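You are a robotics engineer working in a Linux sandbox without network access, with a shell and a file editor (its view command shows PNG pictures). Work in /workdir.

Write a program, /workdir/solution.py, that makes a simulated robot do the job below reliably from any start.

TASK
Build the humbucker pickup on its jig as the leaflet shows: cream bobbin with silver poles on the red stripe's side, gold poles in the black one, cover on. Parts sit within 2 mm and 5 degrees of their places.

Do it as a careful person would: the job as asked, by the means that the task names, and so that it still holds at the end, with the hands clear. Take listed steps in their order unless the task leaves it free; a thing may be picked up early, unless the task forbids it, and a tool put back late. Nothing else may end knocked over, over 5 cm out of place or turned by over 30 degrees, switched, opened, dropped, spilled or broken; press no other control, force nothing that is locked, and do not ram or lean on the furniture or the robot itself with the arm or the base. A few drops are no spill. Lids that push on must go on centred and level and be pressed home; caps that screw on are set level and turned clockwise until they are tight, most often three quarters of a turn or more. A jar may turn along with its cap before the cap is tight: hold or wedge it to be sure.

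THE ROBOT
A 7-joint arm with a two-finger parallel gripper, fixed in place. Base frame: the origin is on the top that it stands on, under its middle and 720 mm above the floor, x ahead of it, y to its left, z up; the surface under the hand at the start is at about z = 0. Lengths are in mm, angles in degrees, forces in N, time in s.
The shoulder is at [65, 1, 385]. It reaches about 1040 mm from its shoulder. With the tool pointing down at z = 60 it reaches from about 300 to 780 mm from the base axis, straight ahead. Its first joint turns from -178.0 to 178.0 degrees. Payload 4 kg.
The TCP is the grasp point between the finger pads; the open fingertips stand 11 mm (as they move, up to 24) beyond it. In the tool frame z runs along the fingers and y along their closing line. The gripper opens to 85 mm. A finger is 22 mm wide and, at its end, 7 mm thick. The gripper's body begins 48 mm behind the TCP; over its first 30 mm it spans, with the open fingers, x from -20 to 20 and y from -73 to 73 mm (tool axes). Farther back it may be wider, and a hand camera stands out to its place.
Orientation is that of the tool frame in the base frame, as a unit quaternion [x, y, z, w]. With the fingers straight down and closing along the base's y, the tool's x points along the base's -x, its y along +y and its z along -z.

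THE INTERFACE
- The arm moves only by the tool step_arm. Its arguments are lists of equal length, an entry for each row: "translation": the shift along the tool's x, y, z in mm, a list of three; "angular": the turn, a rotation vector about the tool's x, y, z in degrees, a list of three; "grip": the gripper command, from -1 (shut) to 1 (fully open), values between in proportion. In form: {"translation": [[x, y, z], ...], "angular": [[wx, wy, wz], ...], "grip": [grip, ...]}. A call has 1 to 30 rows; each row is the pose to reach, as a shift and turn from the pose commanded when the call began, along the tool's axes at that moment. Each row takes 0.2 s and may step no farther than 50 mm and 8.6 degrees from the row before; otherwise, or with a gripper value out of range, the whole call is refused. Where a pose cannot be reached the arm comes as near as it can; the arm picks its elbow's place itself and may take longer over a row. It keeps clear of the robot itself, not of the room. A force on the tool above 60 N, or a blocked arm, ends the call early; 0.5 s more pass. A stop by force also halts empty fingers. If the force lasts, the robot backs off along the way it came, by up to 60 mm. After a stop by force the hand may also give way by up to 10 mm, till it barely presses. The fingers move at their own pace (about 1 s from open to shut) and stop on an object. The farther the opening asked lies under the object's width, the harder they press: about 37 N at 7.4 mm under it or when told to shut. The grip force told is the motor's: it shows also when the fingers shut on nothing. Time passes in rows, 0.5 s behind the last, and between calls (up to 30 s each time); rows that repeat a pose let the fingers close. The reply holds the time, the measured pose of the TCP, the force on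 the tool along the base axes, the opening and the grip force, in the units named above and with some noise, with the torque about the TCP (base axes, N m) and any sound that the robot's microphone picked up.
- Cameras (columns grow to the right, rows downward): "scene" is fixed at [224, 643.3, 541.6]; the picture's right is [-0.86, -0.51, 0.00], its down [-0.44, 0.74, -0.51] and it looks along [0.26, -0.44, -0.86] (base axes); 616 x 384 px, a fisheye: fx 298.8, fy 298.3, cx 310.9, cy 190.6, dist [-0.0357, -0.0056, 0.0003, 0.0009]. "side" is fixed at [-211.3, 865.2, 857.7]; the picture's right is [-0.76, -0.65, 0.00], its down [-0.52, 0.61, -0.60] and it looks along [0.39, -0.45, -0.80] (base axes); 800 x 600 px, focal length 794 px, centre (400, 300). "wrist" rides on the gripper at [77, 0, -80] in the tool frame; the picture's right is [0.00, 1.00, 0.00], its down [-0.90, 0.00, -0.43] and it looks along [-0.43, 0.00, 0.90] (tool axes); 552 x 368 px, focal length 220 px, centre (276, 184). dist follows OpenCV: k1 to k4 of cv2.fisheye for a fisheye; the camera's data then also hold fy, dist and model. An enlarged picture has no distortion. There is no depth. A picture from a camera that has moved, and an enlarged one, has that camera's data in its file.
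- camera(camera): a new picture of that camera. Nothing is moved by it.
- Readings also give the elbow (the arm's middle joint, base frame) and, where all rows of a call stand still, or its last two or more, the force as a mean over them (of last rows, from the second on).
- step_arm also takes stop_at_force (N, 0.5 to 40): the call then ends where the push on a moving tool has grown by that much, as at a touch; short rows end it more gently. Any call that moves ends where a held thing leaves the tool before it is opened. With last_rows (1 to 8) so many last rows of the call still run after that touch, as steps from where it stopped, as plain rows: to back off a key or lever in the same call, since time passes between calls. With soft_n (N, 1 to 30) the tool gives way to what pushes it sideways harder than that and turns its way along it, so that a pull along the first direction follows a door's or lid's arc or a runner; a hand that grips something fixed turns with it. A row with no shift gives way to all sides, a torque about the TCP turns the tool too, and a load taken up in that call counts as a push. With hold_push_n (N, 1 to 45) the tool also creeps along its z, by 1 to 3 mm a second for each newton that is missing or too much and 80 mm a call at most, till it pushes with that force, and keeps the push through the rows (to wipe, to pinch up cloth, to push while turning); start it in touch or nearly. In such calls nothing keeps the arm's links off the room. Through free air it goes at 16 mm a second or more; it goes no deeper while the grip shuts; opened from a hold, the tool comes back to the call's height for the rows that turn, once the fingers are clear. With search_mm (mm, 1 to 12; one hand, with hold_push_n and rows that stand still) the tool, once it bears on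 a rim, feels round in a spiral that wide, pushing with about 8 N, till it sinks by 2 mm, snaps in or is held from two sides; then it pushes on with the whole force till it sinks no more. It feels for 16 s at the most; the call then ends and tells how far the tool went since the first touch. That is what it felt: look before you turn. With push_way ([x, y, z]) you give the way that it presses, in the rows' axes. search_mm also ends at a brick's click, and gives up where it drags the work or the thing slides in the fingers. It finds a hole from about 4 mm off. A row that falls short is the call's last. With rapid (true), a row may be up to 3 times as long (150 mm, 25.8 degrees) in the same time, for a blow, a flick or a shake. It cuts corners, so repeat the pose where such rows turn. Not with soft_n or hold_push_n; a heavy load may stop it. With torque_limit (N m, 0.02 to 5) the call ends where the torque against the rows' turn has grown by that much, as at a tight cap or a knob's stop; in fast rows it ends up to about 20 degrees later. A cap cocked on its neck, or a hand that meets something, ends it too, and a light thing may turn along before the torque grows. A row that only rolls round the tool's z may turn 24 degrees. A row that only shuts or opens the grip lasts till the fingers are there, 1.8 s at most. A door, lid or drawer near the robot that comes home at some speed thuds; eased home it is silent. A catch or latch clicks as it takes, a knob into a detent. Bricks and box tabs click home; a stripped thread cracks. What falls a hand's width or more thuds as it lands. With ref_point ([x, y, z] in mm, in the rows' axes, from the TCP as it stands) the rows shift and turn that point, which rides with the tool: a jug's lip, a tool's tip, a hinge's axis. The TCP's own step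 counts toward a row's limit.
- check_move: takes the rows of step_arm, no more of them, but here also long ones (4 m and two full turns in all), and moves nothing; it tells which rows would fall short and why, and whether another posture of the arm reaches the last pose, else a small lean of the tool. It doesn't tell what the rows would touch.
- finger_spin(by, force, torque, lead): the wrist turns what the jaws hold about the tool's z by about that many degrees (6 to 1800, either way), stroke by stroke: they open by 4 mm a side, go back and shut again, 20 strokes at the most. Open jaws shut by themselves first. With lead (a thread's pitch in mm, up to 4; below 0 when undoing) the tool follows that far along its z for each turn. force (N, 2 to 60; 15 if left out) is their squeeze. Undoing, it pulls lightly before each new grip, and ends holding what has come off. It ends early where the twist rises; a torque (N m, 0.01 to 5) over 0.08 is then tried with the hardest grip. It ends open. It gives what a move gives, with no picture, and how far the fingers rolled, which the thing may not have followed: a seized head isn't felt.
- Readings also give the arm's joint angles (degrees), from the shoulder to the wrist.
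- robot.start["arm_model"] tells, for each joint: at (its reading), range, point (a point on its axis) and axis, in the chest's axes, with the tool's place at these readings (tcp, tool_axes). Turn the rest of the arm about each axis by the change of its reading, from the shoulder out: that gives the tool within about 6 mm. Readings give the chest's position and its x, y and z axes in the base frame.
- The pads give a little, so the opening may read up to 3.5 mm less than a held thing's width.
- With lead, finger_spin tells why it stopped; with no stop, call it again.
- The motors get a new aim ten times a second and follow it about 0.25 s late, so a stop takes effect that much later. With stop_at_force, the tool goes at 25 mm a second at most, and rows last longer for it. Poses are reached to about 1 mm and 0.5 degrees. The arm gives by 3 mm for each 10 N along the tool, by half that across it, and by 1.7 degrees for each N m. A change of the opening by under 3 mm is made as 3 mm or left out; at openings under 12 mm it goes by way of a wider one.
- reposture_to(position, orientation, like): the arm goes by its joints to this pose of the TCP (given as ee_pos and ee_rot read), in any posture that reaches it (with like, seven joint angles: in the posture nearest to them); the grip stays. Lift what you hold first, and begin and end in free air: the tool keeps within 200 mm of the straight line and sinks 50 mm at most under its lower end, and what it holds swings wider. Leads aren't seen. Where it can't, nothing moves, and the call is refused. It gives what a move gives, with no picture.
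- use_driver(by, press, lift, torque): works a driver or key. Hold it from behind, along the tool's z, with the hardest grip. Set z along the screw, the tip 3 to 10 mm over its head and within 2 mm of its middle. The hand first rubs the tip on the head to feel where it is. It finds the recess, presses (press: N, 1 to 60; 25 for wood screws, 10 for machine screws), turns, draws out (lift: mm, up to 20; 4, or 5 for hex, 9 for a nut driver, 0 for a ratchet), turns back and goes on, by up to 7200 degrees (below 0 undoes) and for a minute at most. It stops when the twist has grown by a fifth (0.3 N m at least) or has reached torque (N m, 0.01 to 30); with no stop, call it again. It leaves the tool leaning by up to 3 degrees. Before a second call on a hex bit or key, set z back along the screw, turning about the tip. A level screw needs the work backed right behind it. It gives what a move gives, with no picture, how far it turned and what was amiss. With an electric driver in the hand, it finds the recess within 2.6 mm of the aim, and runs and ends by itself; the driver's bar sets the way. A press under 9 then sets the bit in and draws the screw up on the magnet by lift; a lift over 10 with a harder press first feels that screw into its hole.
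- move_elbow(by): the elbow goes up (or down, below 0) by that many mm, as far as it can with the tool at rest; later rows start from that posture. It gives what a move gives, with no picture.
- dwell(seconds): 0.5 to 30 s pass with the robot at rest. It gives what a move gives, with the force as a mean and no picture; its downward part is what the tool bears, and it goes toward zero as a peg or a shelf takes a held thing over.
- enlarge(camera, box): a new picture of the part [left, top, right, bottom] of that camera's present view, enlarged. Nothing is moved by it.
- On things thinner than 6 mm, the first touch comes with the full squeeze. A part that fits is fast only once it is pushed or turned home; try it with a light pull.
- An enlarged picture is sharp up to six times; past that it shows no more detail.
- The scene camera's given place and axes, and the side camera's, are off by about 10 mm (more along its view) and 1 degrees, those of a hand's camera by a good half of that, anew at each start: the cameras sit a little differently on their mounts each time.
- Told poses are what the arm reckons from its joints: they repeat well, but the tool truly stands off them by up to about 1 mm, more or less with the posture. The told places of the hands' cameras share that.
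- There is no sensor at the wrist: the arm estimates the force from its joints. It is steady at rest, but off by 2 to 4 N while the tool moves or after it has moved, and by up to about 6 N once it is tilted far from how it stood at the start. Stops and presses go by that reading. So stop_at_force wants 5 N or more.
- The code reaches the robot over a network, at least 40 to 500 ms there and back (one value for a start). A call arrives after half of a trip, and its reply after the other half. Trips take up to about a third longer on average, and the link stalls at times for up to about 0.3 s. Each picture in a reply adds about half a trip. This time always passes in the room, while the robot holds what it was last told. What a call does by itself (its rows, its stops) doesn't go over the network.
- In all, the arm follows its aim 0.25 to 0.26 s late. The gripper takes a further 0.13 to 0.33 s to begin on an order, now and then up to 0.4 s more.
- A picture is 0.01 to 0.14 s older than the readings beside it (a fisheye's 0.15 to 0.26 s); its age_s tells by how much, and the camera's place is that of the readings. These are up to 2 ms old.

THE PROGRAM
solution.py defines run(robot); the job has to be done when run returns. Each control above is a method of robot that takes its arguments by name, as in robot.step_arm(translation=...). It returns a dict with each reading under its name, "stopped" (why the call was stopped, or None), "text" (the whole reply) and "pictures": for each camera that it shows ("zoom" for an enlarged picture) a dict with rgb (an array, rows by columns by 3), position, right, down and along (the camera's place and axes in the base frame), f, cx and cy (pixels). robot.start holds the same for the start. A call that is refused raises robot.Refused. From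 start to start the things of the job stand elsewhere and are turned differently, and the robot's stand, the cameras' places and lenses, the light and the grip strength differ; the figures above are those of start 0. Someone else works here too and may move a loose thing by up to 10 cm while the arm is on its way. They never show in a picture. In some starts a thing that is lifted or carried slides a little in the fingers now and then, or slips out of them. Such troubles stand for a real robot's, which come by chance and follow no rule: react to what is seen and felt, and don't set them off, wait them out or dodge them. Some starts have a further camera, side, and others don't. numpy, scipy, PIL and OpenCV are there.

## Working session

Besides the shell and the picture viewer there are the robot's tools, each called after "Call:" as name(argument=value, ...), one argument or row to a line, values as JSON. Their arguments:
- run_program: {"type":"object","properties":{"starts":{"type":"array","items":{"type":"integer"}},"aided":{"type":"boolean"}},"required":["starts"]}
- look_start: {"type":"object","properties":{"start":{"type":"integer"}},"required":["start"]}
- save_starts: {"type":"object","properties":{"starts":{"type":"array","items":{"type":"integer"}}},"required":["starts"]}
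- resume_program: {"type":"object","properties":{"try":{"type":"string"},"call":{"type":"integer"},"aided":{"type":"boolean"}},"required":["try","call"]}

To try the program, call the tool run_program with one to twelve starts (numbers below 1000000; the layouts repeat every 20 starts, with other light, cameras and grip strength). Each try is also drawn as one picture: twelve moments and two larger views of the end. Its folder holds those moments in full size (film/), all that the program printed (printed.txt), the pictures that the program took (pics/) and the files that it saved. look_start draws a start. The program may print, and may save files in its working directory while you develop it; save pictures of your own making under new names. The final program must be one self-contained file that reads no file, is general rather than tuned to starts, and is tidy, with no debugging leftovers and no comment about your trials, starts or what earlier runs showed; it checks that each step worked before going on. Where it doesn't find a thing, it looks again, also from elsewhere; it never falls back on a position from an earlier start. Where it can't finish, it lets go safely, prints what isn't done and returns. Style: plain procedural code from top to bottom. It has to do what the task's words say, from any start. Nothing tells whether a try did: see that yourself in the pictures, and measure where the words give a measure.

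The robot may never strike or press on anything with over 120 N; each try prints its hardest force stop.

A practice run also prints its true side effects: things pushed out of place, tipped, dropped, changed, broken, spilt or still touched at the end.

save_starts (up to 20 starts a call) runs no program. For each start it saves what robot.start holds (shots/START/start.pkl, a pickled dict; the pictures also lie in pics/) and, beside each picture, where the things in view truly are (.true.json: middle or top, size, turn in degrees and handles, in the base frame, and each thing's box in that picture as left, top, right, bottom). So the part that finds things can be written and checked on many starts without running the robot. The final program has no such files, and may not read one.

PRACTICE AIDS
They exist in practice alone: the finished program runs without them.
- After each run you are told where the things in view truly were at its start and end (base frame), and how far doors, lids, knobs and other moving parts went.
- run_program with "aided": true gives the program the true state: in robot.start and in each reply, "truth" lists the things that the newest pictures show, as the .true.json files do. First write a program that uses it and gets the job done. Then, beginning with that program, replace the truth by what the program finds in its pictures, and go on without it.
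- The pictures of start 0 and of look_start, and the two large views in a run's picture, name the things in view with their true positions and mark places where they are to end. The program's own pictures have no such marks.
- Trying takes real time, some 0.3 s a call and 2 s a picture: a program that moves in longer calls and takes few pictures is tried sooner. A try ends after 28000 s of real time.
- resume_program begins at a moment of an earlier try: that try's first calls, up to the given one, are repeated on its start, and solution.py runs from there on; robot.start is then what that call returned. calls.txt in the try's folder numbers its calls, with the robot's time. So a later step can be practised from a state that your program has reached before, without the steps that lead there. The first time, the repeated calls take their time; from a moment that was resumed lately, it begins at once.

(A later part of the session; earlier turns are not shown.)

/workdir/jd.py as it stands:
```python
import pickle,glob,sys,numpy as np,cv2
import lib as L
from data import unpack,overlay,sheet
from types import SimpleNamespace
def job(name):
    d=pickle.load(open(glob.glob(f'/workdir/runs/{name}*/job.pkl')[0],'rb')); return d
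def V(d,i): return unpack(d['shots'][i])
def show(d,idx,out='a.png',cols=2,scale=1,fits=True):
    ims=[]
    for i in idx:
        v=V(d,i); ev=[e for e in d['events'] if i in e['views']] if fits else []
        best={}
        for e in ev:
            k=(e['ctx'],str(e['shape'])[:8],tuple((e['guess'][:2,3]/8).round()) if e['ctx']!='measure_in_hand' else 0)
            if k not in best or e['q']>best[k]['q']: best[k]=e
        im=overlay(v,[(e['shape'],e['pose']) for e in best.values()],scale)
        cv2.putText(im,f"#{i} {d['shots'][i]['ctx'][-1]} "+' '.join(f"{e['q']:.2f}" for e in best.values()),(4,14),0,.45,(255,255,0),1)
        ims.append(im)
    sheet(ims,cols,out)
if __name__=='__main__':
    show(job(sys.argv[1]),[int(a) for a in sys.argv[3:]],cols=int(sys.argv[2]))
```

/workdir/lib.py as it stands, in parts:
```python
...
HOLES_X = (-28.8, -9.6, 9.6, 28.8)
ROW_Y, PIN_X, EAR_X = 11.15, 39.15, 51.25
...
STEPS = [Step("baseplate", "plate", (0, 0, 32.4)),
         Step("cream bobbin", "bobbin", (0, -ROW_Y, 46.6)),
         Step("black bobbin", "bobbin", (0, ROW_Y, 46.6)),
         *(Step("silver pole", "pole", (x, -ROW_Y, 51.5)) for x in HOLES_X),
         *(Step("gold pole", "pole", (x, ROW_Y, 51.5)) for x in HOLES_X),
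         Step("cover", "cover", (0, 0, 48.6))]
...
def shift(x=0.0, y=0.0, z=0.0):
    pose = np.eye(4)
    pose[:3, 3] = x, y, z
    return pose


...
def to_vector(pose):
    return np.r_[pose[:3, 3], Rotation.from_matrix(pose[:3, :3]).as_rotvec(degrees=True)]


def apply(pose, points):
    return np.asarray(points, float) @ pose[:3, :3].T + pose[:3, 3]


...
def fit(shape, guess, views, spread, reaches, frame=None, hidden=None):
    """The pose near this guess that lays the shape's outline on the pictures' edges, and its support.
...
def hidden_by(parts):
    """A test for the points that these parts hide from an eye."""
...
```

```bash
cd /workdir; grep -v "snap #\|cpu [0-9]*)\|    loose" runs/011_start7/log.txt | cut -c1-230 | grep -n "does not go in" | head -3; grep -v "snap #\|cpu [0-9]*)\|    loose\|     fit " runs/011_start7/log.txt | cut -c1-230 | awk '/> insert/{buf=""} {buf=buf"\n"$0} /! insert: .* does not go in/{print buf; n++; if(n==2) exit}'
```

```text
263: ! insert: the silver pole does not go in
264:! try_step: the silver pole does not go in
344: ! insert: the silver pole does not go in

 > insert t236.2 silver pole
   send n17 t240.6 [218.7 500.1  95.9] yaw 90.6 tilt 0.1 err [ 0.2  0.4 -0.6] F[0.5, 1.9, 0.7] w9.6 q[67, 52, -9, 89, 11, 40, 9]  
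    plan {'cost': 0.0, 'yaw': 180.0, 'play': 4.0} goal [218.7 500.1  71.9] yaw 90.6 tilt 0.1
  > measure_in_hand t240.6
    in hand True [-0.53 -0.15 16.43  0.11  0.03  0.  ] silver pole q0.66 [218.6 500.4  78.5] yaw 90.4 tilt 0.2 | off truth [-0.5  0.4 -1.1] yaw -32.0 tilt 0
  > fit_jig t240.6
    jig True [229.8 471.4   0. ] yaw -89.8 tilt 0.0  | off truth [-0.2  1.4  0. ] yaw -90.0 tilt 0
   send n2 t242.4 [218.6 500.7  95.9] yaw 90.2 tilt 0.1 err [ 0.4 -0.2 -0.5] F[0.6, 2.0, 0.5] w9.6 q[67, 52, -9, 89, 11, 40, 9]  
   send n3 t243.8 [218.6 500.7  85.9] yaw 90.2 tilt 0.1 err [0.4 0.1 0.1] F[-0.1, 0.9, 1.0] w9.6 q[67, 53, -9, 90, 11, 39, 9]  
   send n13 t246.2 [218.6 500.7  71.9] yaw 90.2 tilt 0.1 err [0.4 0.4 9.4] F[-0.2, -1.1, 1.0] w9.6 q[67, 53, -9, 89, 12, 38, 9] {'stop_at_force': 8} stopped in row 9: the force on the tool changed by as much as was asked; the comm
   send n4 t247.7 [218.6 500.7  95.9] yaw 90.2 tilt 0.1 err [ 0.3 -0.1  0.2] F[0.5, 1.2, -1.6] w9.6 q[67, 52, -9, 90, 11, 39, 8]  
  > measure_in_hand t247.7
    in hand True [-0.58 -0.17 16.5   0.16  0.05  0.  ] silver pole q0.66 [218.7 500.3  78.9] yaw 89.9 tilt 0.4 | off truth [-0.3  0.4 -0.7] yaw -32.0 tilt 0
  > fit_jig t247.7
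    jig True [229.6 471.7   0. ] yaw -90.0 tilt 0.0  | off truth [-0.4  1.7  0. ] yaw -90.0 tilt 0
   send n2 t249.6 [218.5 501.   96. ] yaw 90.0 tilt 0.2 err [-0.6  0.3 -0.4] F[0.5, 1.9, -1.4] w9.6 q[67, 52, -9, 90, 11, 39, 8]  
   send n3 t250.9 [218.5 501.   86. ] yaw 90.0 tilt 0.2 err [-0.  -0.2 -0.3] F[0.1, 2.1, -0.6] w9.6 q[67, 52, -9, 90, 12, 38, 8]  
   send n13 t253.3 [218.5 501.   72. ] yaw 90.0 tilt 0.2 err [-0.   0.2  9.5] F[0.2, 1.6, 0.9] w9.6 q[67, 53, -9, 90, 12, 38, 8] {'stop_at_force': 8} stopped in row 9: the force on the tool changed by as much as was asked; the com
   send n4 t254.9 [218.5 501.   96. ] yaw 90.0 tilt 0.2 err [-0.1 -0.6  0.4] F[0.3, 0.3, 1.4] w9.6 q[67, 52, -9, 90, 11, 40, 9]  
  > measure_in_hand t254.9
    in hand True [-0.64 -0.16 16.57  0.21  0.04  0.  ] silver pole q0.66 [218.2 500.5  79.4] yaw 89.9 tilt 0.3 | off truth [-0.8  0.5 -1.1] yaw -32.0 tilt 0
  > fit_jig t254.9
    jig True [229.7 471.7   0. ] yaw -90.0 tilt 0.0  | off truth [-0.3  1.7  0. ] yaw -90.0 tilt 0
   send n2 t256.8 [218.6 501.2  96.1] yaw 90.0 tilt 0.2 err [-0.2 -0.8  0. ] F[0.3, 0.4, 1.4] w9.6 q[67, 52, -9, 90, 11, 40, 9]  
   send n4 t258.3 [218.6 501.2  86.1] yaw 90.0 tilt 0.2 err [ 0.2 -0.3 -0.6] F[-0.4, 1.8, 1.6] w9.6 q[67, 53, -9, 90, 11, 39, 9]  
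   send n13 t260.7 [218.6 501.2  72.1] yaw 90.0 tilt 0.2 err [0.3 0.  9.2] F[-0.6, -0.1, 1.8] w9.6 q[67, 53, -9, 89, 12, 38, 8] {'stop_at_force': 8} stopped in row 8: the force on the tool changed by as much as was asked; the comm
   send n4 t262.2 [218.6 501.2  96.1] yaw 90.0 tilt 0.2 err [-0.  -0.3  0. ] F[1.3, 0.8, 0.6] w9.6 q[67, 52, -9, 90, 12, 39, 9]  
 ! insert: the silver pole does not go in

 > insert t301.9 silver pole
   send n16 t306.1 [218.7 500.8  95.6] yaw 89.9 tilt 0.1 err [ 0.4  0.  -0.9] F[2.1, 3.0, 0.2] w9.6 q[66, 52, -10, 90, 13, 39, 7]  
    plan {'cost': 0.0, 'yaw': 180.0, 'play': 4.0} goal [218.7 500.8  71.6] yaw 89.9 tilt 0.1
  > measure_in_hand t306.1
    in hand True [-0.57 -0.17 15.94 -0.02 -0.04  0.  ] silver pole q0.68 [218.9 501.   78.5] yaw 89.7 tilt 0.3 | off truth [-0.1  0.  -1.1] yaw 28.0 tilt 0
  > fit_jig t306.1
    jig True [229.6 472.    0. ] yaw -90.0 tilt 0.0  | off truth [-0.4  2.   0. ] yaw -90.0 tilt 0
   send n2 t308.0 [218.6 501.4  95.4] yaw 90.0 tilt 0.0 err [ 0.6 -0.5 -0.4] F[2.0, 3.1, 0.3] w9.6 q[66, 52, -10, 90, 13, 39, 7]  
   send n3 t309.3 [218.6 501.4  85.4] yaw 90.0 tilt 0.0 err [ 0.6  0.5 -0. ] F[2.8, 0.4, 0.5] w9.6 q[66, 53, -10, 90, 13, 39, 8]  
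   send n13 t311.9 [218.6 501.4  71.4] yaw 90.0 tilt 0.0 err [-0.1  0.4  9.1] F[2.4, 0.8, 1.2] w9.6 q[66, 53, -10, 90, 13, 38, 7] {'stop_at_force': 8} stopped in row 9: the force on the tool changed by as much as was asked; the co
   send n4 t313.4 [218.6 501.4  95.4] yaw 90.0 tilt 0.0 err [ 0.2 -0.3 -0.6] F[-0.1, 0.6, 1.5] w9.6 q[66, 52, -10, 90, 13, 40, 8]  
  > measure_in_hand t313.4
    in hand True [-0.56 -0.18 15.91  0.01  0.01  0.  ] silver pole q0.68 [218.7 500.8  78.3] yaw 90.0 tilt 0.2 | off truth [-0.3 -0.1 -1.2] yaw 28.0 tilt 0
  > fit_jig t313.4
    jig True [229.7 471.7   0. ] yaw -90.0 tilt 0.0  | off truth [-0.3  1.7  0. ] yaw -90.0 tilt 0
   send n2 t315.4 [218.8 501.1  95.4] yaw 90.0 tilt 0.0 err [ 0.3 -0.4 -0.2] F[-1.1, 2.2, 1.6] w9.6 q[66, 52, -10, 90, 13, 40, 7]  
   send n3 t316.6 [218.8 501.1  85.4] yaw 90.0 tilt 0.0 err [ 0.4 -0.5  0.2] F[-0.1, 2.0, 0.0] w9.6 q[66, 53, -10, 90, 13, 39, 7]  
   send n13 t319.3 [218.8 501.1  71.4] yaw 90.0 tilt 0.0 err [ 0.4 -0.1  9. ] F[1.1, 2.1, 1.6] w9.6 q[67, 53, -10, 90, 13, 38, 7] {'stop_at_force': 8} stopped in row 10: the force on the tool changed by as much as was asked; the c
   send n4 t320.8 [218.8 501.1  95.4] yaw 90.0 tilt 0.0 err [-0.2 -0.2 -0.3] F[-2.0, 0.5, 0.5] w9.6 q[66, 52, -11, 90, 13, 40, 8]  
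  > measure_in_hand t320.8
    in hand True [-0.55 -0.18 15.89  0.01  0.03  0.  ] silver pole q0.68 [218.4 500.8  78.8] yaw 90.1 tilt 0.3 | off truth [-0.7 -0.2 -0.7] yaw 28.0 tilt 0
  > fit_jig t320.8
    jig True [229.6 471.8   0. ] yaw -90.0 tilt 0.0  | off truth [-0.4  1.8  0. ] yaw -90.0 tilt 0
   send n2 t322.8 [218.7 501.1  95.4] yaw 90.0 tilt 0.0 err [-0.1 -0.2 -0.4] F[-1.7, 0.4, 0.4] w9.6 q[66, 52, -11, 90, 13, 40, 8]  
   send n3 t324.1 [218.7 501.1  85.4] yaw 90.0 tilt 0.0 err [-0.1 -0.2  0.8] F[0.1, 1.6, 1.1] w9.6 q[66, 53, -10, 90, 13, 39, 8]  
   send n13 t326.6 [218.7 501.1  71.4] yaw 90.0 tilt 0.0 err [0.1 0.4 9.1] F[1.1, 0.4, 2.3] w9.6 q[66, 54, -10, 90, 13, 38, 8] {'stop_at_force': 8} stopped in row 9: the force on the tool changed by as much as was asked; the comma
   send n4 t328.1 [218.7 501.1  95.4] yaw 90.0 tilt 0.0 err [-0.6  0.1 -0.4] F[1.5, 1.1, -0.8] w9.6 q[66, 52, -10, 89, 13, 40, 7]  
 ! insert: the silver pole does not go in
```

```bash
cd /workdir && grep -v "snap #\|cpu [0-9]*)\|    loose\|     fit " runs/011_start13/log.txt | cut -c1-230 | awk '/> insert/{buf=""} {buf=buf"\n"$0} /! insert: .* does not go in/{print buf; n++; if(n==1) exit}'; grep -v "^   send\|cpu [0-9]*)\|    loose" runs/011_start13/log.txt | cut -c1-200 | grep -B22 -A3 "not seen at its seat\|is not seated"
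```

```text
 > insert t265.7 silver pole
   send n19 t270.1 [469.7 -82.7  95.8] yaw -0.1 tilt 0.0 err [-0.4  1.  -0.6] F[-0.5, 1.8, 1.3] w9.5 q[-13, 43, -2, 112, 4, 25, 8]  
    plan {'cost': 0.0, 'yaw': 0.0, 'play': 4.0} goal [469.7 -82.7  71.8] yaw -0.1 tilt 0.0
  > measure_in_hand t270.1
    in hand True [-2.78  0.5  19.59 -0.42  0.59 -0.  ] silver pole q0.61 [465.9 -82.6  75.7] yaw -0.0 tilt 0.5 | off truth [-3.  -1.7 -2.9] yaw 56.0 tilt 1
  > fit_jig t270.1
    jig True [479. -72.   0.] yaw -0.1 tilt 0.0  | off truth [-1. -2.  0.] yaw 0.0 tilt 0
   send n2 t271.7 [472.4 -82.8  99.1] yaw -0.1 tilt 0.7 err [-0.5  0.7 -0.4] F[-1.6, 1.9, 0.1] w9.5 q[-13, 43, -2, 111, 4, 26, 8]  
   send n3 t272.9 [472.4 -82.8  89.1] yaw -0.1 tilt 0.7 err [-0.4  0.7  0.1] F[-1.2, 1.0, 0.2] w9.5 q[-13, 45, -2, 111, 4, 25, 8]  
   send n16 t275.8 [472.4 -82.8  72.1] yaw -0.1 tilt 0.7 err [-0.4  0.4  9.3] F[-0.4, -0.1, 0.5] w9.5 q[-13, 46, -2, 111, 4, 24, 8] {'stop_at_force': 8} stopped in row 12: the force on the tool changed by as much as was asked; the
   send n4 t277.1 [472.4 -82.8  99.1] yaw -0.1 tilt 0.7 err [ 0.7  0.3 -0.4] F[-0.9, 1.4, -0.8] w9.5 q[-13, 43, -2, 111, 3, 26, 8]  
  > measure_in_hand t277.1
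    in hand True [-7.66  0.43 23.85 -0.33  9.67  0.04] silver pole q0.61 [464.5 -83.1  74.9] yaw -0.1 tilt 8.9 | off truth [-7.  -1.1 -7.5] yaw 56.0 tilt 1
  > fit_jig t277.1
    jig True [478.8 -71.9   0. ] yaw -0.1 tilt 0.0  | off truth [-1.2 -1.9  0. ] yaw 0.0 tilt 0
   send n3 t278.9 [480.8 -82.7 101.7] yaw -0.0 tilt 9.7 err [-0.1 -0.2  0.1] F[-0.8, 1.5, -0.7] w9.5 q[-11, 47, -2, 100, 4, 43, 7]  
   send n4 t280.2 [480.8 -82.7  91.7] yaw -0.0 tilt 9.7 err [-0.1 -0.3  0.1] F[-1.1, -0.2, 1.4] w9.5 q[-11, 48, -1, 100, 4, 42, 7]  
   send n17 t283.6 [480.8 -82.7  73.7] yaw -0.0 tilt 9.7 err [ 0.  -0.2  7.7] F[-2.2, -0.5, 2.6] w9.5 q[-11, 50, -1, 100, 4, 40, 7] {'stop_at_force': 8} stopped in row 14: the force on the tool changed by as much as was asked; the
   send n5 t285.1 [480.8 -82.7 101.7] yaw -0.0 tilt 9.7 err [-0.2 -0.1 -0.3] F[-0.3, 0.8, 0.2] w9.5 q[-11, 47, -1, 100, 4, 43, 7]  
  > measure_in_hand t285.1
    in hand True [-7.53  0.42 23.72 -0.3   9.28  0.04] silver pole q0.61 [468.6 -83.4  79.2] yaw -0.1 tilt 0.5 | off truth [-7.5 -1.4 -6.3] yaw 56.0 tilt 10
  > fit_jig t285.1
    jig True [479.3 -71.8   0. ] yaw -0.1 tilt 0.0  | off truth [-0.7 -1.8  0. ] yaw 0.0 tilt 0
   send n2 t286.4 [480.9 -82.7 101.7] yaw 0.0 tilt 9.3 err [-0.  -0.8  0.3] F[-0.4, 1.0, 0.6] w9.5 q[-11, 47, -1, 100, 4, 42, 7]  
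   send n4 t287.8 [480.9 -82.7  91.7] yaw 0.0 tilt 9.3 err [ 0.1  0.6 -0.4] F[-2.2, 0.9, 0.2] w9.5 q[-11, 48, -1, 100, 4, 41, 7]  
   send n16 t291.1 [480.9 -82.7  73.7] yaw 0.0 tilt 9.3 err [0.2 0.4 7.7] F[-0.5, -0.4, 1.8] w9.5 q[-11, 50, -1, 100, 4, 40, 7] {'stop_at_force': 8} stopped in row 14: the force on the tool changed by as much as was asked; the com
   send n5 t292.6 [480.9 -82.7 101.7] yaw 0.0 tilt 9.3 err [-0.6 -0.3  0.2] F[-0.3, 0.8, -0.7] w9.5 q[-12, 47, -2, 100, 3, 42, 8]  
 ! insert: the silver pole does not go in
   snap #21 ['insert'] f360
  > fit_jig t128.9
     fit assembly #[21] q0.95 moved [-0.31 -0.46  0.    0.    0.   -0.04]
     fit assembly #[21] q0.88 moved [ 0.22 -0.48  0.    0.    0.    0.02]
     fit assembly #[21] q0.51 moved [ 0.11 -0.46  0.    0.    0.   -0.05]
    jig True [478.5 -71.8   0. ] yaw 0.0 tilt 0.0  | off truth [-1.5 -1.8  0. ] yaw 0.0 tilt 0
  > let_go t134.6
   snap #22 ['try_step'] f396
 > fit_jig t138.3
     fit assembly #[22] q0.96 moved [ 0.12 -0.1   0.    0.    0.    0.03]
     fit assembly #[22] q0.93 moved [ 0.62 -0.1   0.    0.    0.    0.06]
     fit assembly #[22] q0.96 moved [-1.37 -0.1   0.    0.    0.    0.03]
    jig True [478.7 -71.9   0. ] yaw 0.0 tilt 0.0  | off truth [-1.3 -1.9  0. ] yaw 0.0 tilt 0
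   snap #23 ['try_step'] f422
 > seen_at_seat t138.3 baseplate
     fit plate #[23] q0.67 moved [ 0.2  -0.   -0.7  -1.1   0.05  0.01]
     fit plate #[23] q0.37 moved [-0.35  0.21 -1.87 -0.69  0.65 -0.05]
     fit plate #[23] q0.67 moved [-0.16  0.27 -3.17 -0.19  1.82 -0.05]
     fit plate #[23] q0.12 moved [ 0.1  -0.08 -0.45  0.72  0.99 -0.05]
     fit plate #[23] q0.05 moved [ 0.08 -0.02 -0.53  0.1   0.63 -0.14]
     fit plate #[23] q0.02 moved [-0.11  0.09 -0.04  0.22 -1.86  0.07]
    at seat [-0.16  0.27  2.83 -0.19  1.82 -0.05] baseplate q0.67 [478.5 -71.6  35.2] yaw -0.0 tilt 1.8 | off truth [-1.5 -1.6 -2.3] yaw 0.0 tilt 0
! try_step: the baseplate is not seen at its seat
> clear_up t138.3 baseplate
 > examine t139.5 plate
  > look_at_jig t141.5
--
     fit cover #[112] q0.07 moved [-0.25  0.26  0.06 -0.58 -0.79  0.05]
     fit cover #[112] q0.04 moved [-0.12  0.22 -1.51 -0.2   1.43 -0.07]
    at seat [-0.12 -0.27  1.24 -0.28 -1.36  0.04] cover q0.73 [478.4 -72.   49.8] yaw 0.1 tilt 1.4 | off truth [-0.4 -1.   0.8] yaw 0.0 tilt 0
 > examine t613.9 cover
  > look_at_jig t616.4
    plan {'cost': 0.3} goal [555.  -25.2 125. ] yaw -89.9 tilt 0.0
   snap #113 ['look_at_jig'] f446
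    plan {'cost': 0.3} goal [402.  -25.4 125. ] yaw -89.9 tilt 0.0
   snap #114 ['look_at_jig'] f443
   > fit_jig t622.4
     fit assembly #[113, 114] q0.55 moved [ 0.03  0.4   0.    0.    0.   -0.01]
     fit assembly #[113, 114] q0.38 moved [ 0.11  0.39  0.    0.    0.   -0.01]
     fit assembly #[113, 114] q0.39 moved [-0.69  0.41  0.    0.    0.    0.  ]
    jig True [478.6 -71.3   0. ] yaw 0.0 tilt 0.0  | off truth [-1.4 -1.3  0. ] yaw 0.0 tilt 0
  > seen_at_seat t622.4 cover
     fit cover #[113, 114] q0.50 moved [ 0.26 -0.18  0.18 -0.65  2.61 -0.19]
     fit cover #[113, 114] q0.51 moved [-0.22 -0.18 -1.46 -0.82  0.07 -0.23]
     fit cover #[113, 114] q0.24 moved [ 0.03 -0.28 -0.05 -0.34  1.04  0.24]
     fit cover #[113, 114] q0.09 moved [ 0.62 -0.2  -0.48  0.17 -1.3  -0.17]
     fit cover #[113, 114] q0.02 moved [ 0.21 -0.17 -0.41 -0.27 -0.56 -0.22]
     fit cover #[113, 114] q0.03 moved [-0.22 -0.21 -0.15 -0.61  1.61 -0.2 ]
    at seat None
! try_step: the cover is not seated
> clear_up t622.4 cover
 > examine t622.4 cover
  > look_at_jig t622.4
```

```bash
cd /workdir && grep -B8 "! insert: the silver pole does not go in" runs/011_start7/log.txt | head -1 >/dev/null; awk '/> insert t236.2/{f=1} f&&/snap #|fit /{print; n++} n>12{exit}' runs/011_start7/log.txt | cut -c1-150;  awk '/> insert t265.7/{f=1} f&&/snap #|fit /{print; n++} n>36{exit}' runs/011_start13/log.txt | cut -c1-150; grep "^station" runs/011*/log.txt | cut -c1-260
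```

```text
   snap #41 ['measure_in_hand'] f1151
     fit pole #[41] q0.64 moved [-0.41  0.15 -0.03  0.11  0.09 -0.  ]
   snap #42 ['insert'] f461
     fit assembly #[42] q0.81 moved [-0.19 -0.37  0.    0.    0.   -0.38]
     fit assembly #[42] q0.77 moved [ 0.93 -0.42  0.    0.    0.   -0.51]
     fit assembly #[42] q0.72 moved [-1.17 -0.51  0.    0.    0.   -0.68]
   snap #43 ['measure_in_hand'] f1151
     fit pole #[43] q0.71 moved [-0.05  0.01 -0.06  0.05 -0.02 -0.  ]
   snap #44 ['insert'] f460
     fit assembly #[44] q0.77 moved [-0.22 -0.17  0.    0.    0.   -0.14]
     fit assembly #[44] q0.72 moved [ 1.03 -0.09  0.    0.    0.   -0.03]
     fit assembly #[44] q0.74 moved [-1.03 -0.21  0.    0.    0.   -0.3 ]
   snap #45 ['measure_in_hand'] f1151
   snap #46 ['measure_in_hand'] f1115
     fit pole #[46] q0.49 moved [ 0.13 -0.69 -0.33 -0.43  0.19  0.01]
     fit pole #[46] q0.17 moved [-0.65 -0.51 -0.09 -0.12 -0.12 -0.01]
     fit pole #[46] q0.27 moved [-0.08 -0.41 -0.18 -0.13 -0.12  0.02]
     fit pole #[46] q0.51 moved [-2.36 -0.5   0.67 -0.42 -0.55  0.  ]
     fit pole #[46] q0.20 moved [ 0.73 -0.54 -0.3  -0.13 -0.15  0.06]
     fit pole #[46] q0.01 moved [-1.84 -0.38  0.28 -0.09  0.08 -0.03]
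     fit pole #[46] q0.10 moved [-0.17 -0.55 -0.08 -0.33  0.13 -0.03]
     fit pole #[46] q0.24 moved [-1.6  -0.6   0.49 -0.45  0.13  0.06]
     fit pole #[46] q0.26 moved [ 1.17 -0.42 -0.05 -0.18  0.21  0.03]
     fit pole #[46] q0.07 moved [ 0.61 -0.66 -0.39 -0.21 -0.16  0.09]
     fit pole #[46] q0.44 moved [ 0.86 -0.45 -0.11 -0.32 -0.13  0.05]
     fit pole #[46] q0.09 moved [-1.24 -0.57 -0.12 -0.44  0.44 -0.09]
     fit pole #[46] q0.21 moved [-1.99 -0.29  0.77  0.08 -0.25 -0.03]
     fit pole #[46] q-0.06 moved [ 0.49 -0.22 -0.13 -0.06 -0.15 -0.02]
     fit pole #[46] q0.29 moved [ 0.03 -0.4  -0.23 -0.02 -0.51  0.03]
     fit pole #[46] q0.37 moved [ 0.47 -0.54 -0.27 -0.46 -0.1   0.11]
     fit pole #[46] q0.02 moved [ 0.45 -0.33 -0.06 -0.07 -0.05 -0.04]
     fit pole #[46] q-0.04 moved [ 0.6  -0.48 -0.25 -0.25 -0.11 -0.01]
   snap #47 ['insert'] f383
     fit assembly #[47] q0.91 moved [ 0.06 -0.47  0.    0.    0.   -0.09]
     fit assembly #[47] q0.91 moved [ 1.53 -0.47  0.    0.    0.   -0.08]
     fit assembly #[47] q0.92 moved [-1.37 -0.46  0.    0.    0.   -0.07]
   snap #48 ['measure_in_hand'] f1148
     fit pole #[48] q0.50 moved [ 0.13 -0.02  0.28 -0.06 -0.55 -0.  ]
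     fit pole #[48] q0.23 moved [ 0.21 -0.04 -0.14  0.14 -0.55  0.01]
     fit pole #[48] q0.36 moved [-1.06 -0.21  0.42  0.04  0.24  0.01]
     fit pole #[48] q0.38 moved [-2.49  0.07  0.69  0.1  -1.1  -0.01]
     fit pole #[48] q0.22 moved [ 0.52  0.03 -0.12  0.18 -0.2  -0.01]
     fit pole #[48] q0.01 moved [-0.19 -0.41  0.03 -0.02 -0.31 -0.01]
     fit pole #[48] q0.37 moved [-2.81  0.14  0.1   0.16 -0.14  0.  ]
     fit pole #[48] q0.10 moved [-1.15 -0.15  0.45 -0.05 -0.22  0.01]
     fit pole #[48] q0.28 moved [ 1.65  0.13 -0.    0.1   0.02 -0.01]
     fit pole #[48] q0.39 moved [ 1.87 -0.08 -0.88 -0.05 -0.1   0.02]
     fit pole #[48] q0.38 moved [ 0.41  0.22  0.13  0.09  0.54 -0.03]
     fit pole #[48] q0.06 moved [-0.55 -0.09 -0.06  0.08  0.38  0.01]
     fit pole #[48] q0.16 moved [ 1.95 -0.09 -0.74 -0.19 -0.18  0.02]
runs/011_start0/log.txt:station [180. 470.   0.] yaw -90.0 tilt 0.0 | board [ 0.1 10.1  0. ] yaw -0.0 tilt 0.0 | leaflet [ 74.3 172.7   0. ] yaw 10.0 tilt 0.0 | mount [ 1.67  2.56 -5.82  0.03  0.71  0.35]  | off truth [ 0. -0.  0.] yaw -90.0 tilt 0
runs/011_start13/log.txt:station [478.9 -71.3   0. ] yaw 0.0 tilt 0.0 | board [-0.4 10.3  0. ] yaw 0.0 tilt 0.0 | leaflet [ 65.1 141.8   0. ] yaw -0.5 tilt 0.0 | mount [ 2.45 -4.6   6.17 -0.02  0.02 -0.14]  | off truth [-1.1 -1.3  0. ] yaw 0.0 tilt 0
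runs/011_start7/log.txt:station [229.7 470.9   0. ] yaw -89.9 tilt 0.0 | board [ 0.7 10.   0. ] yaw -0.0 tilt 0.0 | leaflet [-12.4 181.    0. ] yaw 4.5 tilt 0.0 | mount [-0.55  2.02  4.92  0.58 -0.54  0.61]  | off truth [-0.3  0.9  0. ] yaw -90.0 tilt 0
runs/011_start9/log.txt:station [229.2 420.2   0. ] yaw -89.9 tilt 0.0 | board [0.1 9.9 0. ] yaw -0.0 tilt 0.0 | leaflet [ 50.  161.5   0. ] yaw -0.5 tilt 0.0 | mount [ 1.97  2.75 16.43  0.62  0.61  0.03]  | off truth [-0.8  0.2 -0. ] yaw -90.0 tilt 0
```

```bash
cd /workdir && python3 - <<'EOF'
from jd import *
d=job('011_start7'); show(d,[41,42],'a.png',scale=1)
d2=job('011_start13'); show(d2,[46,48,23,113],'b.png')
EOF
```

```text
(no output)
```

View /workdir/pics/a.png

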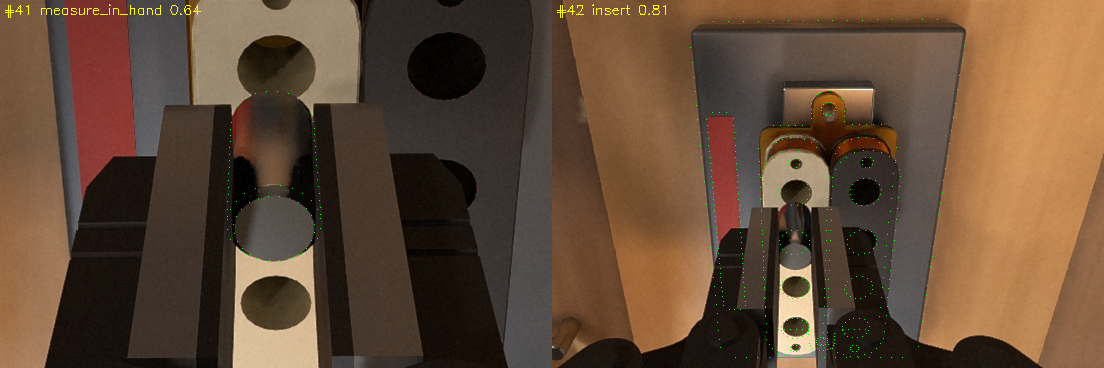

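View /workdir/pics/b.png

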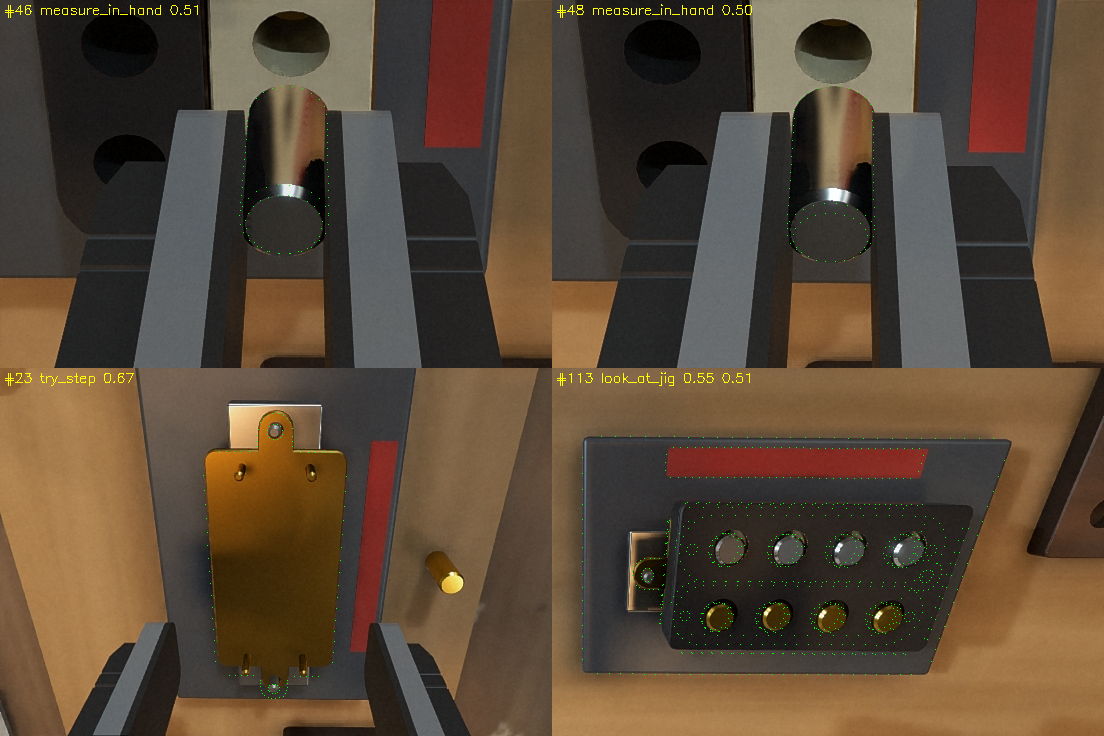

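```bash
cd /workdir && grep -n " 24[0-9]\.\| 25[0-4]\." runs/011_start7/calls.txt | head -20; cat > dev_t.py <<'EOF'
import numpy as np
def run(robot):
    print(robot.start['ee_pos'], robot.start['force'])
    g = 2*1.5/85-1
    r = robot.step_arm(translation=[[0,0,0]]*3, angular=[[0,0,0]]*3, grip=[g]*3, hold_push_n=8, search_mm=3)
    print(r['text'][:900])
    r = robot.dwell(seconds=1); print(r['ee_pos'], r['force'], r['grip_width'])
EOF
cp dev_t.py solution.py
```

```text
148:148 240.6 s step_arm
149:149 240.8 s enlarge
150:150 241.1 s enlarge
151:151 242.4 s step_arm
152:152 243.8 s step_arm
153:153 246.2 s step_arm
154:154 247.7 s step_arm
155:155 247.8 s enlarge
156:156 248.2 s enlarge
157:157 249.6 s step_arm
158:158 250.9 s step_arm
159:159 253.3 s step_arm
160:160 254.9 s step_arm
```

Call:
resume_program(
  try="011_start7",
  call=153,
  aided=true,
)

```text
start 7: the program ran to its end; ended at 257 s after 2 calls; force stops 0; side effects: pu cream is still touched; pu pole1 is still touched; picture: runs/012_start7/film.png
truly, at the start (base frame, mm): brass baseplate middle [180.0, 305.0, 25.0], turned -90.0 degrees; wound cream bobbin middle [303.0, 212.0, 16.0], turned 165.0 degrees; wound black bobbin middle [336.0, 517.0, 16.0], turned 84.0 degrees; silver pole piece middle [118.0, 692.0, 5.0], turned 89.0 degrees; silver pole piece middle [238.0, 685.0, 19.0], turned -122.0 degrees; silver pole piece middle [107.0, 396.0, 10.0], turned -4.0 degrees; silver pole piece middle [158.0, 565.0, 19.0], turned -117.0 degrees; gold pole piece middle [251.0, 604.0, 19.0], turned -165.0 degrees; gold pole piece middle [246.0, 577.0, 19.0], turned -67.0 degrees; gold pole piece middle [129.0, 597.0, 10.0], turned -118.0 degrees; gold pole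 piece middle [92.0, 331.0, 10.0], turned 33.0 degrees; black pickup cover middle [295.0, 645.0, 17.0], turned -90.0 degrees; pickup jig middle [230.0, 470.0, 24.0], turned -90.0 degrees; pickup parts board middle [240.0, 470.0, 9.0], turned -90.0 degrees
truly, at the end (base frame, mm): brass baseplate middle [230.0, 470.0, 36.0], turned -90.0 degrees; wound cream bobbin middle [218.0, 469.0, 39.0], turned -90.0 degrees; wound black bobbin middle [241.0, 470.0, 39.0], turned 90.0 degrees; silver pole piece middle [118.0, 692.0, 5.0], turned 89.0 degrees; silver pole piece middle [218.0, 497.0, 47.0], turned -36.0 degrees; silver pole piece middle [107.0, 396.0, 10.0], turned -4.0 degrees; silver pole piece middle [158.0, 565.0, 19.0], turned -117.0 degrees; gold pole piece middle [251.0, 604.0, 19.0], turned -165.0 degrees; gold pole piece middle [246.0, 577.0, 19.0], turned -67.0 degrees; gold pole piece middle [129.0, 597.0, 10.0], turned -118.0 degrees; gold pole piece middle [92.0, 331.0, 10.0], turned 33.0 degrees; black pickup cover middle [295.0, 645.0, 17.0], turned -90.0 degrees; pickup jig middle [230.0, 470.0, 24.0], turned -90.0 degrees; pickup parts board middle [240.0, 470.0, 9.0], turned -90.0 degrees; pickup leaflet middle [507.0, 487.0, 133.0], turned -86.0 degrees
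[219.0, 501.2, 81.6] [-0.2, -1.1, 1.0]
clock: 255.6
ee_pos: [217.6, 498.1, 70.7]
ee_rot: [0.706, 0.708, 0.006, 0.0]
force: [0.7, 1.7, 2.4]
mean force: [0.68, 0.25, 7.19]
moment: [-0.16, -0.09, 0.12]
grip_width: 9.6
gripper_force: 21.0
joint angles: [67.6, 53.8, -8.2, 91.1, 12.1, 35.4, 7.9]
elbow: [193.9, 310.9, 634.1]
joints allow a turn about the tool's z of: [240.0, -210.0]
the tool went since the first touch: [-1.5, -3.5, -10.5]
chest position: [0.0, 0.1, 384.7]
chest axes: [[1.0, 0.0, 0.0], [0.0, 1.0, 0.0], [0.0, 0.0, 1.0]]
stopped in row 3: it sank and bears again, or is held from two sides; the commanded pose is now the measured one
[217.6, 498.1, 70.8] [0.2, 1.5, 1.6] 9.6
```

```bash
cd /workdir && cat > t9.py <<'EOF'
from jd import *
from lib import *
for name in ('011_start0','011_start7','011_start9','011_start13'):
    d=job(name); print(name); n=0
    ev=d['events']
    for i,s in enumerate(d['shots']):
        if s['ctx'][-1]=='insert' and d['shots'][i-1]['ctx'][-1]=='measure_in_hand':
            E=[e for e in ev if e['views']==[i-1]]
            if E[0]['shape']!='pole': continue
            A=max([e for e in ev if e['views']==[i]],key=lambda e:e['q'])
            v,vz=V(d,i),V(d,i-1)
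            jig=A['pose']; pole=E[0]['pose']
            loc=apply(inv(jig),pole[:3,3]); y=np.sign(loc[1])*ROW_Y; hx=min(HOLES_X,key=lambda x:abs(x-loc[0]))
            held=SimpleNamespace(shape='pole',pose=pole)
            filled=[SimpleNamespace(shape='pole',pose=jig@shift(*st.place)) for st in STEPS[3:11] if (st.place[1],st.place[0])<(y,hx)]
            hid=hidden_by([held]+filled)
            b,q=fit('bobbin',jig@shift(0,y,46.6),[v],(1,1,3,0,0,1),(1.5,1,.7,.5,.4),hidden=hid)
            b2,q2=fit([('bobbin',shift(0,ROW_Y,46.6)),('bobbin',shift(0,-ROW_Y,46.6))],jig,[v],(1,1,3,0,0,1),(1.5,1,.7,.5,.4),hidden=hid)
            pads=vz.tool@shift(z=20)
            p,qp=fit('pole',pole,[vz],(2,.6,4,1,1,.7),(1,.7,.5,.4,.3),pads)
            cam=np.sign((inv(jig)@v.pose)[0,3])
            print(i,'hole',hx,y,'cam',cam,'bobbin',to_vector(inv(jig@shift(0,y,46.6))@b)[[0,1,2,5]],round(q,2),'both',to_vector(inv(jig)@b2)[[0,1,2,5]],'| guess z',round((inv(vz.tool)@E[0]['guess'])[2,3],2),'hand',(inv(vz.tool)@pole)[:3,3],'free',(inv(vz.tool)@p)[:3,3],round(qp,2))
            n+=1
            if n>9: break
EOF
python3 t9.py
```

```text
011_start0
40 hole -28.8 -11.15 cam -1.0 bobbin [ 0.23  0.48 -1.01 -0.29] 0.81 both [ 0.52 -0.14 -1.36 -0.25] | guess z 16.27 hand [-0.16  0.03 16.41] free [-0.5   0.02 16.89] 0.6
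45 hole -9.6 -11.15 cam -1.0 bobbin [-0.94  0.12 -0.2   0.07] 0.89 both [ 0.1  -0.17 -1.3   0.07] | guess z 16.09 hand [-1.05  0.02 16.2 ] free [-1.36  0.03 16.63] 0.7
50 hole 9.6 -11.15 cam -1.0 bobbin [-0.78  0.23  0.94 -0.1 ] 0.85 both [ 0.58 -0.14 -2.01 -0.06] | guess z 16.56 hand [-0.57  0.03 16.63] free [-0.96  0.02 17.2 ] 0.7
55 hole 28.8 -11.15 cam -1.0 bobbin [-0.51  0.03  0.54 -0.14] 0.9 both [ 0.04 -0.33 -1.39 -0.38] | guess z 16.43 hand [-0.53  0.01 16.51] free [-0.88  0.01 17.  ] 0.7
60 hole -28.8 11.15 cam -1.0 bobbin [ 0.06  0.04 -0.61  0.31] 0.72 both [-0.02 -0.09 -1.39  0.54] | guess z 16.22 hand [-0.21  0.02 16.33] free [-0.42  0.02 16.62] 0.66
65 hole -9.6 11.15 cam -1.0 bobbin [ 0.33  0.12 -0.55  0.07] 0.78 both [ 0.19 -0.07 -0.34 -0.31] | guess z 15.79 hand [-0.11  0.02 15.94] free [-0.38  0.02 16.33] 0.67
70 hole 9.6 11.15 cam -1.0 bobbin [-0.25 -0.22  0.12 -0.7 ] 0.8 both [-0.36  0.   -0.22 -0.41] | guess z 16.59 hand [-0.25 -0.01 16.68] free [-0.64 -0.01 17.24] 0.62
75 hole 28.8 11.15 cam -1.0 bobbin [-0.54 -0.88  0.32 -0.27] 0.85 both [-0.6   0.1  -0.2  -0.16] | guess z 16.47 hand [-0.41  0.03 16.59] free [-0.71  0.03 17.01] 0.68
011_start7
42 hole -28.8 -11.15 cam -1.0 bobbin [-0.19  0.41 -0.37 -0.11] 0.89 both [ 0.69  0.18 -1.17  0.41] | guess z 16.4 hand [-0.53 -0.15 16.43] free [-0.71 -0.16 16.68] 0.65
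44 hole -28.8 -11.15 cam -1.0 bobbin [-0.16  0.54 -0.23 -0.25] 0.86 both [ 0.87  0.23 -1.07  0.53] | guess z 16.43 hand [-0.58 -0.17 16.5 ] free [-0.7  -0.16 16.66] 0.71
46 hole -28.8 -11.15 cam -1.0 bobbin [ 0.04  0.64 -0.36  0.11] 0.93 both [ 0.18  0.13 -0.66  0.35] | guess z 16.5 hand [-0.64 -0.16 16.57] free [-0.8  -0.15 16.79] 0.71
54 hole -28.8 -11.15 cam -1.0 bobbin [ 0.31  0.46 -0.53 -0.02] 0.93 both [ 0.59  0.21 -0.92  0.31] | guess z 16.07 hand [-0.57 -0.17 15.94] free [-0.54 -0.18 15.9 ] 0.67
56 hole -28.8 -11.15 cam -1.0 bobbin [ 0.29  0.53 -0.73 -0.11] 0.93 both [ 0.59  0.24 -1.13  0.31] | guess z 15.94 hand [-0.56 -0.18 15.91] free [-0.55 -0.18 15.89] 0.71
58 hole -28.8 -11.15 cam -1.0 bobbin [ 0.28  0.68 -0.62  0.07] 0.88 both [ 0.28  0.15 -0.72  0.37] | guess z 15.91 hand [-0.55 -0.18 15.89] free [-0.55 -0.19 15.9 ] 0.71
66 hole -28.8 -11.15 cam -1.0 bobbin [ 0.31  0.79 -0.75  0.08] 0.94 both [ 0.3   0.16 -0.85  0.34] | guess z 16.41 hand [-0.54 -0.16 16.43] free [-0.65 -0.17 16.57] 0.65
68 hole -28.8 -11.15 cam -1.0 bobbin [-0.03  0.68 -0.73  0.1 ] 0.87 both [ 0.76  0.29 -1.45  0.38] | guess z 16.43 hand [-0.6  -0.17 16.49] free [-0.73 -0.17 16.67] 0.7
70 hole -28.8 -11.15 cam -1.0 bobbin [-0.16  0.54 -0.45  0.04] 0.92 both [ 0.71  0.32 -1.36  0.45] | guess z 16.49 hand [-0.62 -0.16 16.53] free [-0.71 -0.17 16.66] 0.7
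78 hole -28.8 -11.15 cam -1.0 bobbin [ 0.29  0.67 -0.65  0.11] 0.88 both [ 0.76  0.29 -1.22  0.34] | guess z 16.3 hand [-0.17 -0.16 16.3 ] free [-0.25 -0.18 16.4 ] 0.68
011_start9
52 hole -28.8 -11.15 cam -1.0 bobbin [ 0.25  0.02 -0.36  0.01] 0.9 both [ 0.65 -0.24 -1.18  0.22] | guess z 16.21 hand [ 0.44  0.05 16.2 ] free [ 0.5   0.05 16.14] 0.65
57 hole -9.6 -11.15 cam -1.0 bobbin [ 0.05 -0.05 -0.11  0.2 ] 0.91 both [ 0.89 -0.35 -1.15 -0.04] | guess z 15.69 hand [-0.35  0.08 15.67] free [-0.39  0.09 15.72] 0.72
62 hole 9.6 -11.15 cam -1.0 bobbin [-0.04 -0.12  0.21  0.01] 0.86 both [ 0.46 -0.31 -1.25  0.02] | guess z 15.58 hand [-0.43  0.06 15.42] free [-0.37  0.04 15.36] 0.6
67 hole 28.8 -11.15 cam -1.0 bobbin [-0.21 -0.07  0.49  0.09] 0.83 both [ 0.36 -0.25 -1.1   0.18] | guess z 16.41 hand [-0.26 -0.   16.4 ] free [-0.35  0.01 16.51] 0.73
72 hole -28.8 11.15 cam -1.0 bobbin [ 0.35 -0.22 -0.85  0.24] 0.92 both [ 0.24 -0.22 -0.71  0.25] | guess z 16.13 hand [-0.16  0.04 16.04] free [-0.09  0.05 15.95] 0.71
77 hole -9.6 11.15 cam -1.0 bobbin [ 0.17 -0.36 -1.13  0.21] 0.87 both [ 0.08 -0.35 -0.96  0.13] | guess z 16.8 hand [-0.31 -0.   16.67] free [-0.21 -0.01 16.55] 0.73
82 hole 9.6 11.15 cam -1.0 bobbin [ 0.15 -0.27 -0.8  -0.02] 0.92 both [ 0.05 -0.26 -0.58 -0.04] | guess z 15.41 hand [ 0.3   0.05 15.49] free [ 0.25  0.06 15.55] 0.72
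87 hole 28.8 11.15 cam -1.0 bobbin [ 0.24 -0.34 -1.26  0.  ] 0.89 both [-0.2  -0.24 -0.34 -0.02] | guess z 16.36 hand [ 0.55  0.04 16.4 ] free [ 0.49  0.05 16.48] 0.7
011_start13
42 hole -28.8 -11.15 cam 1.0 bobbin [-0.48 -0.07 -0.37  0.03] 0.95 both [-0.59 -0.1  -1.1  -0.  ] | guess z 16.01 hand [-0.4   0.6  16.09] free [-0.42  0.64 16.12] 0.63
47 hole -9.6 -11.15 cam 1.0 bobbin [-0.24  0.02 -0.49 -0.07] 0.92 both [-0.53 -0.15 -0.98  0.27] | guess z 16.26 hand [-0.28  0.69 16.6 ] free [-0.59  0.69 17.03] 0.51
49 hole -9.6 -11.15 cam 1.0 bobbin [-0.15  0.03 -0.48 -0.1 ] 0.92 both [-0.39 -0.12 -0.89  0.22] | guess z 19.59 hand [-2.65  0.52 19.32] free [-2.01  0.57 18.48] 0.51
51 hole -9.6 -11.15 cam 1.0 bobbin [-0.14  0.06 -0.24 -0.19] 0.9 both [-0.67 -0.12 -0.96  0.27] | guess z 23.85 hand [-7.53  0.42 23.72] free [-7.28  0.41 23.37] 0.61
59 hole -9.6 -11.15 cam 1.0 bobbin [-0.18  0.01 -0.56 -0.09] 0.92 both [-0.33 -0.12 -0.77  0.18] | guess z 16.43 hand [-0.62  0.6  16.52] free [-0.75  0.68 16.7 ] 0.47
64 hole 9.6 -11.15 cam 1.0 bobbin [-0.37 -0.01 -0.21 -0.07] 0.89 both [-0.57 -0.13 -0.67  0.13] | guess z 16.16 hand [-0.94  0.61 16.36] free [-0.88  0.62 16.28] 0.49
66 hole 9.6 -11.15 cam 1.0 bobbin [ 0.07 -0.01  0.15  0.01] 0.89 both [-0.57 -0.12 -0.69  0.21] | guess z 20.71 hand [-5.72  0.55 20.74] free [-5.75  0.52 20.79] 0.57
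68 hole 9.6 -11.15 cam 1.0 bobbin [ 0.06 -0.    0.12 -0.05] 0.89 both [-0.57 -0.14 -0.71  0.18] | guess z 20.74 hand [-5.66  0.51 20.74] free [-5.7   0.48 20.81] 0.54
76 hole 9.6 -11.15 cam 1.0 bobbin [-0.28  0.04 -0.39 -0.2 ] 0.87 both [-0.45 -0.05 -0.89 -0.02] | guess z 16.47 hand [-0.94  0.56 16.48] free [-1.04  0.63 16.6 ] 0.68
83 hole 28.8 -11.15 cam 1.0 bobbin [-0.37 -0.09 -0.53 -0.03] 0.84 both [-0.38 -0.1  -0.5   0.06] | guess z 15.9 hand [-0.57  0.55 15.94] free [-0.88  0.79 16.2 ] 0.64
```

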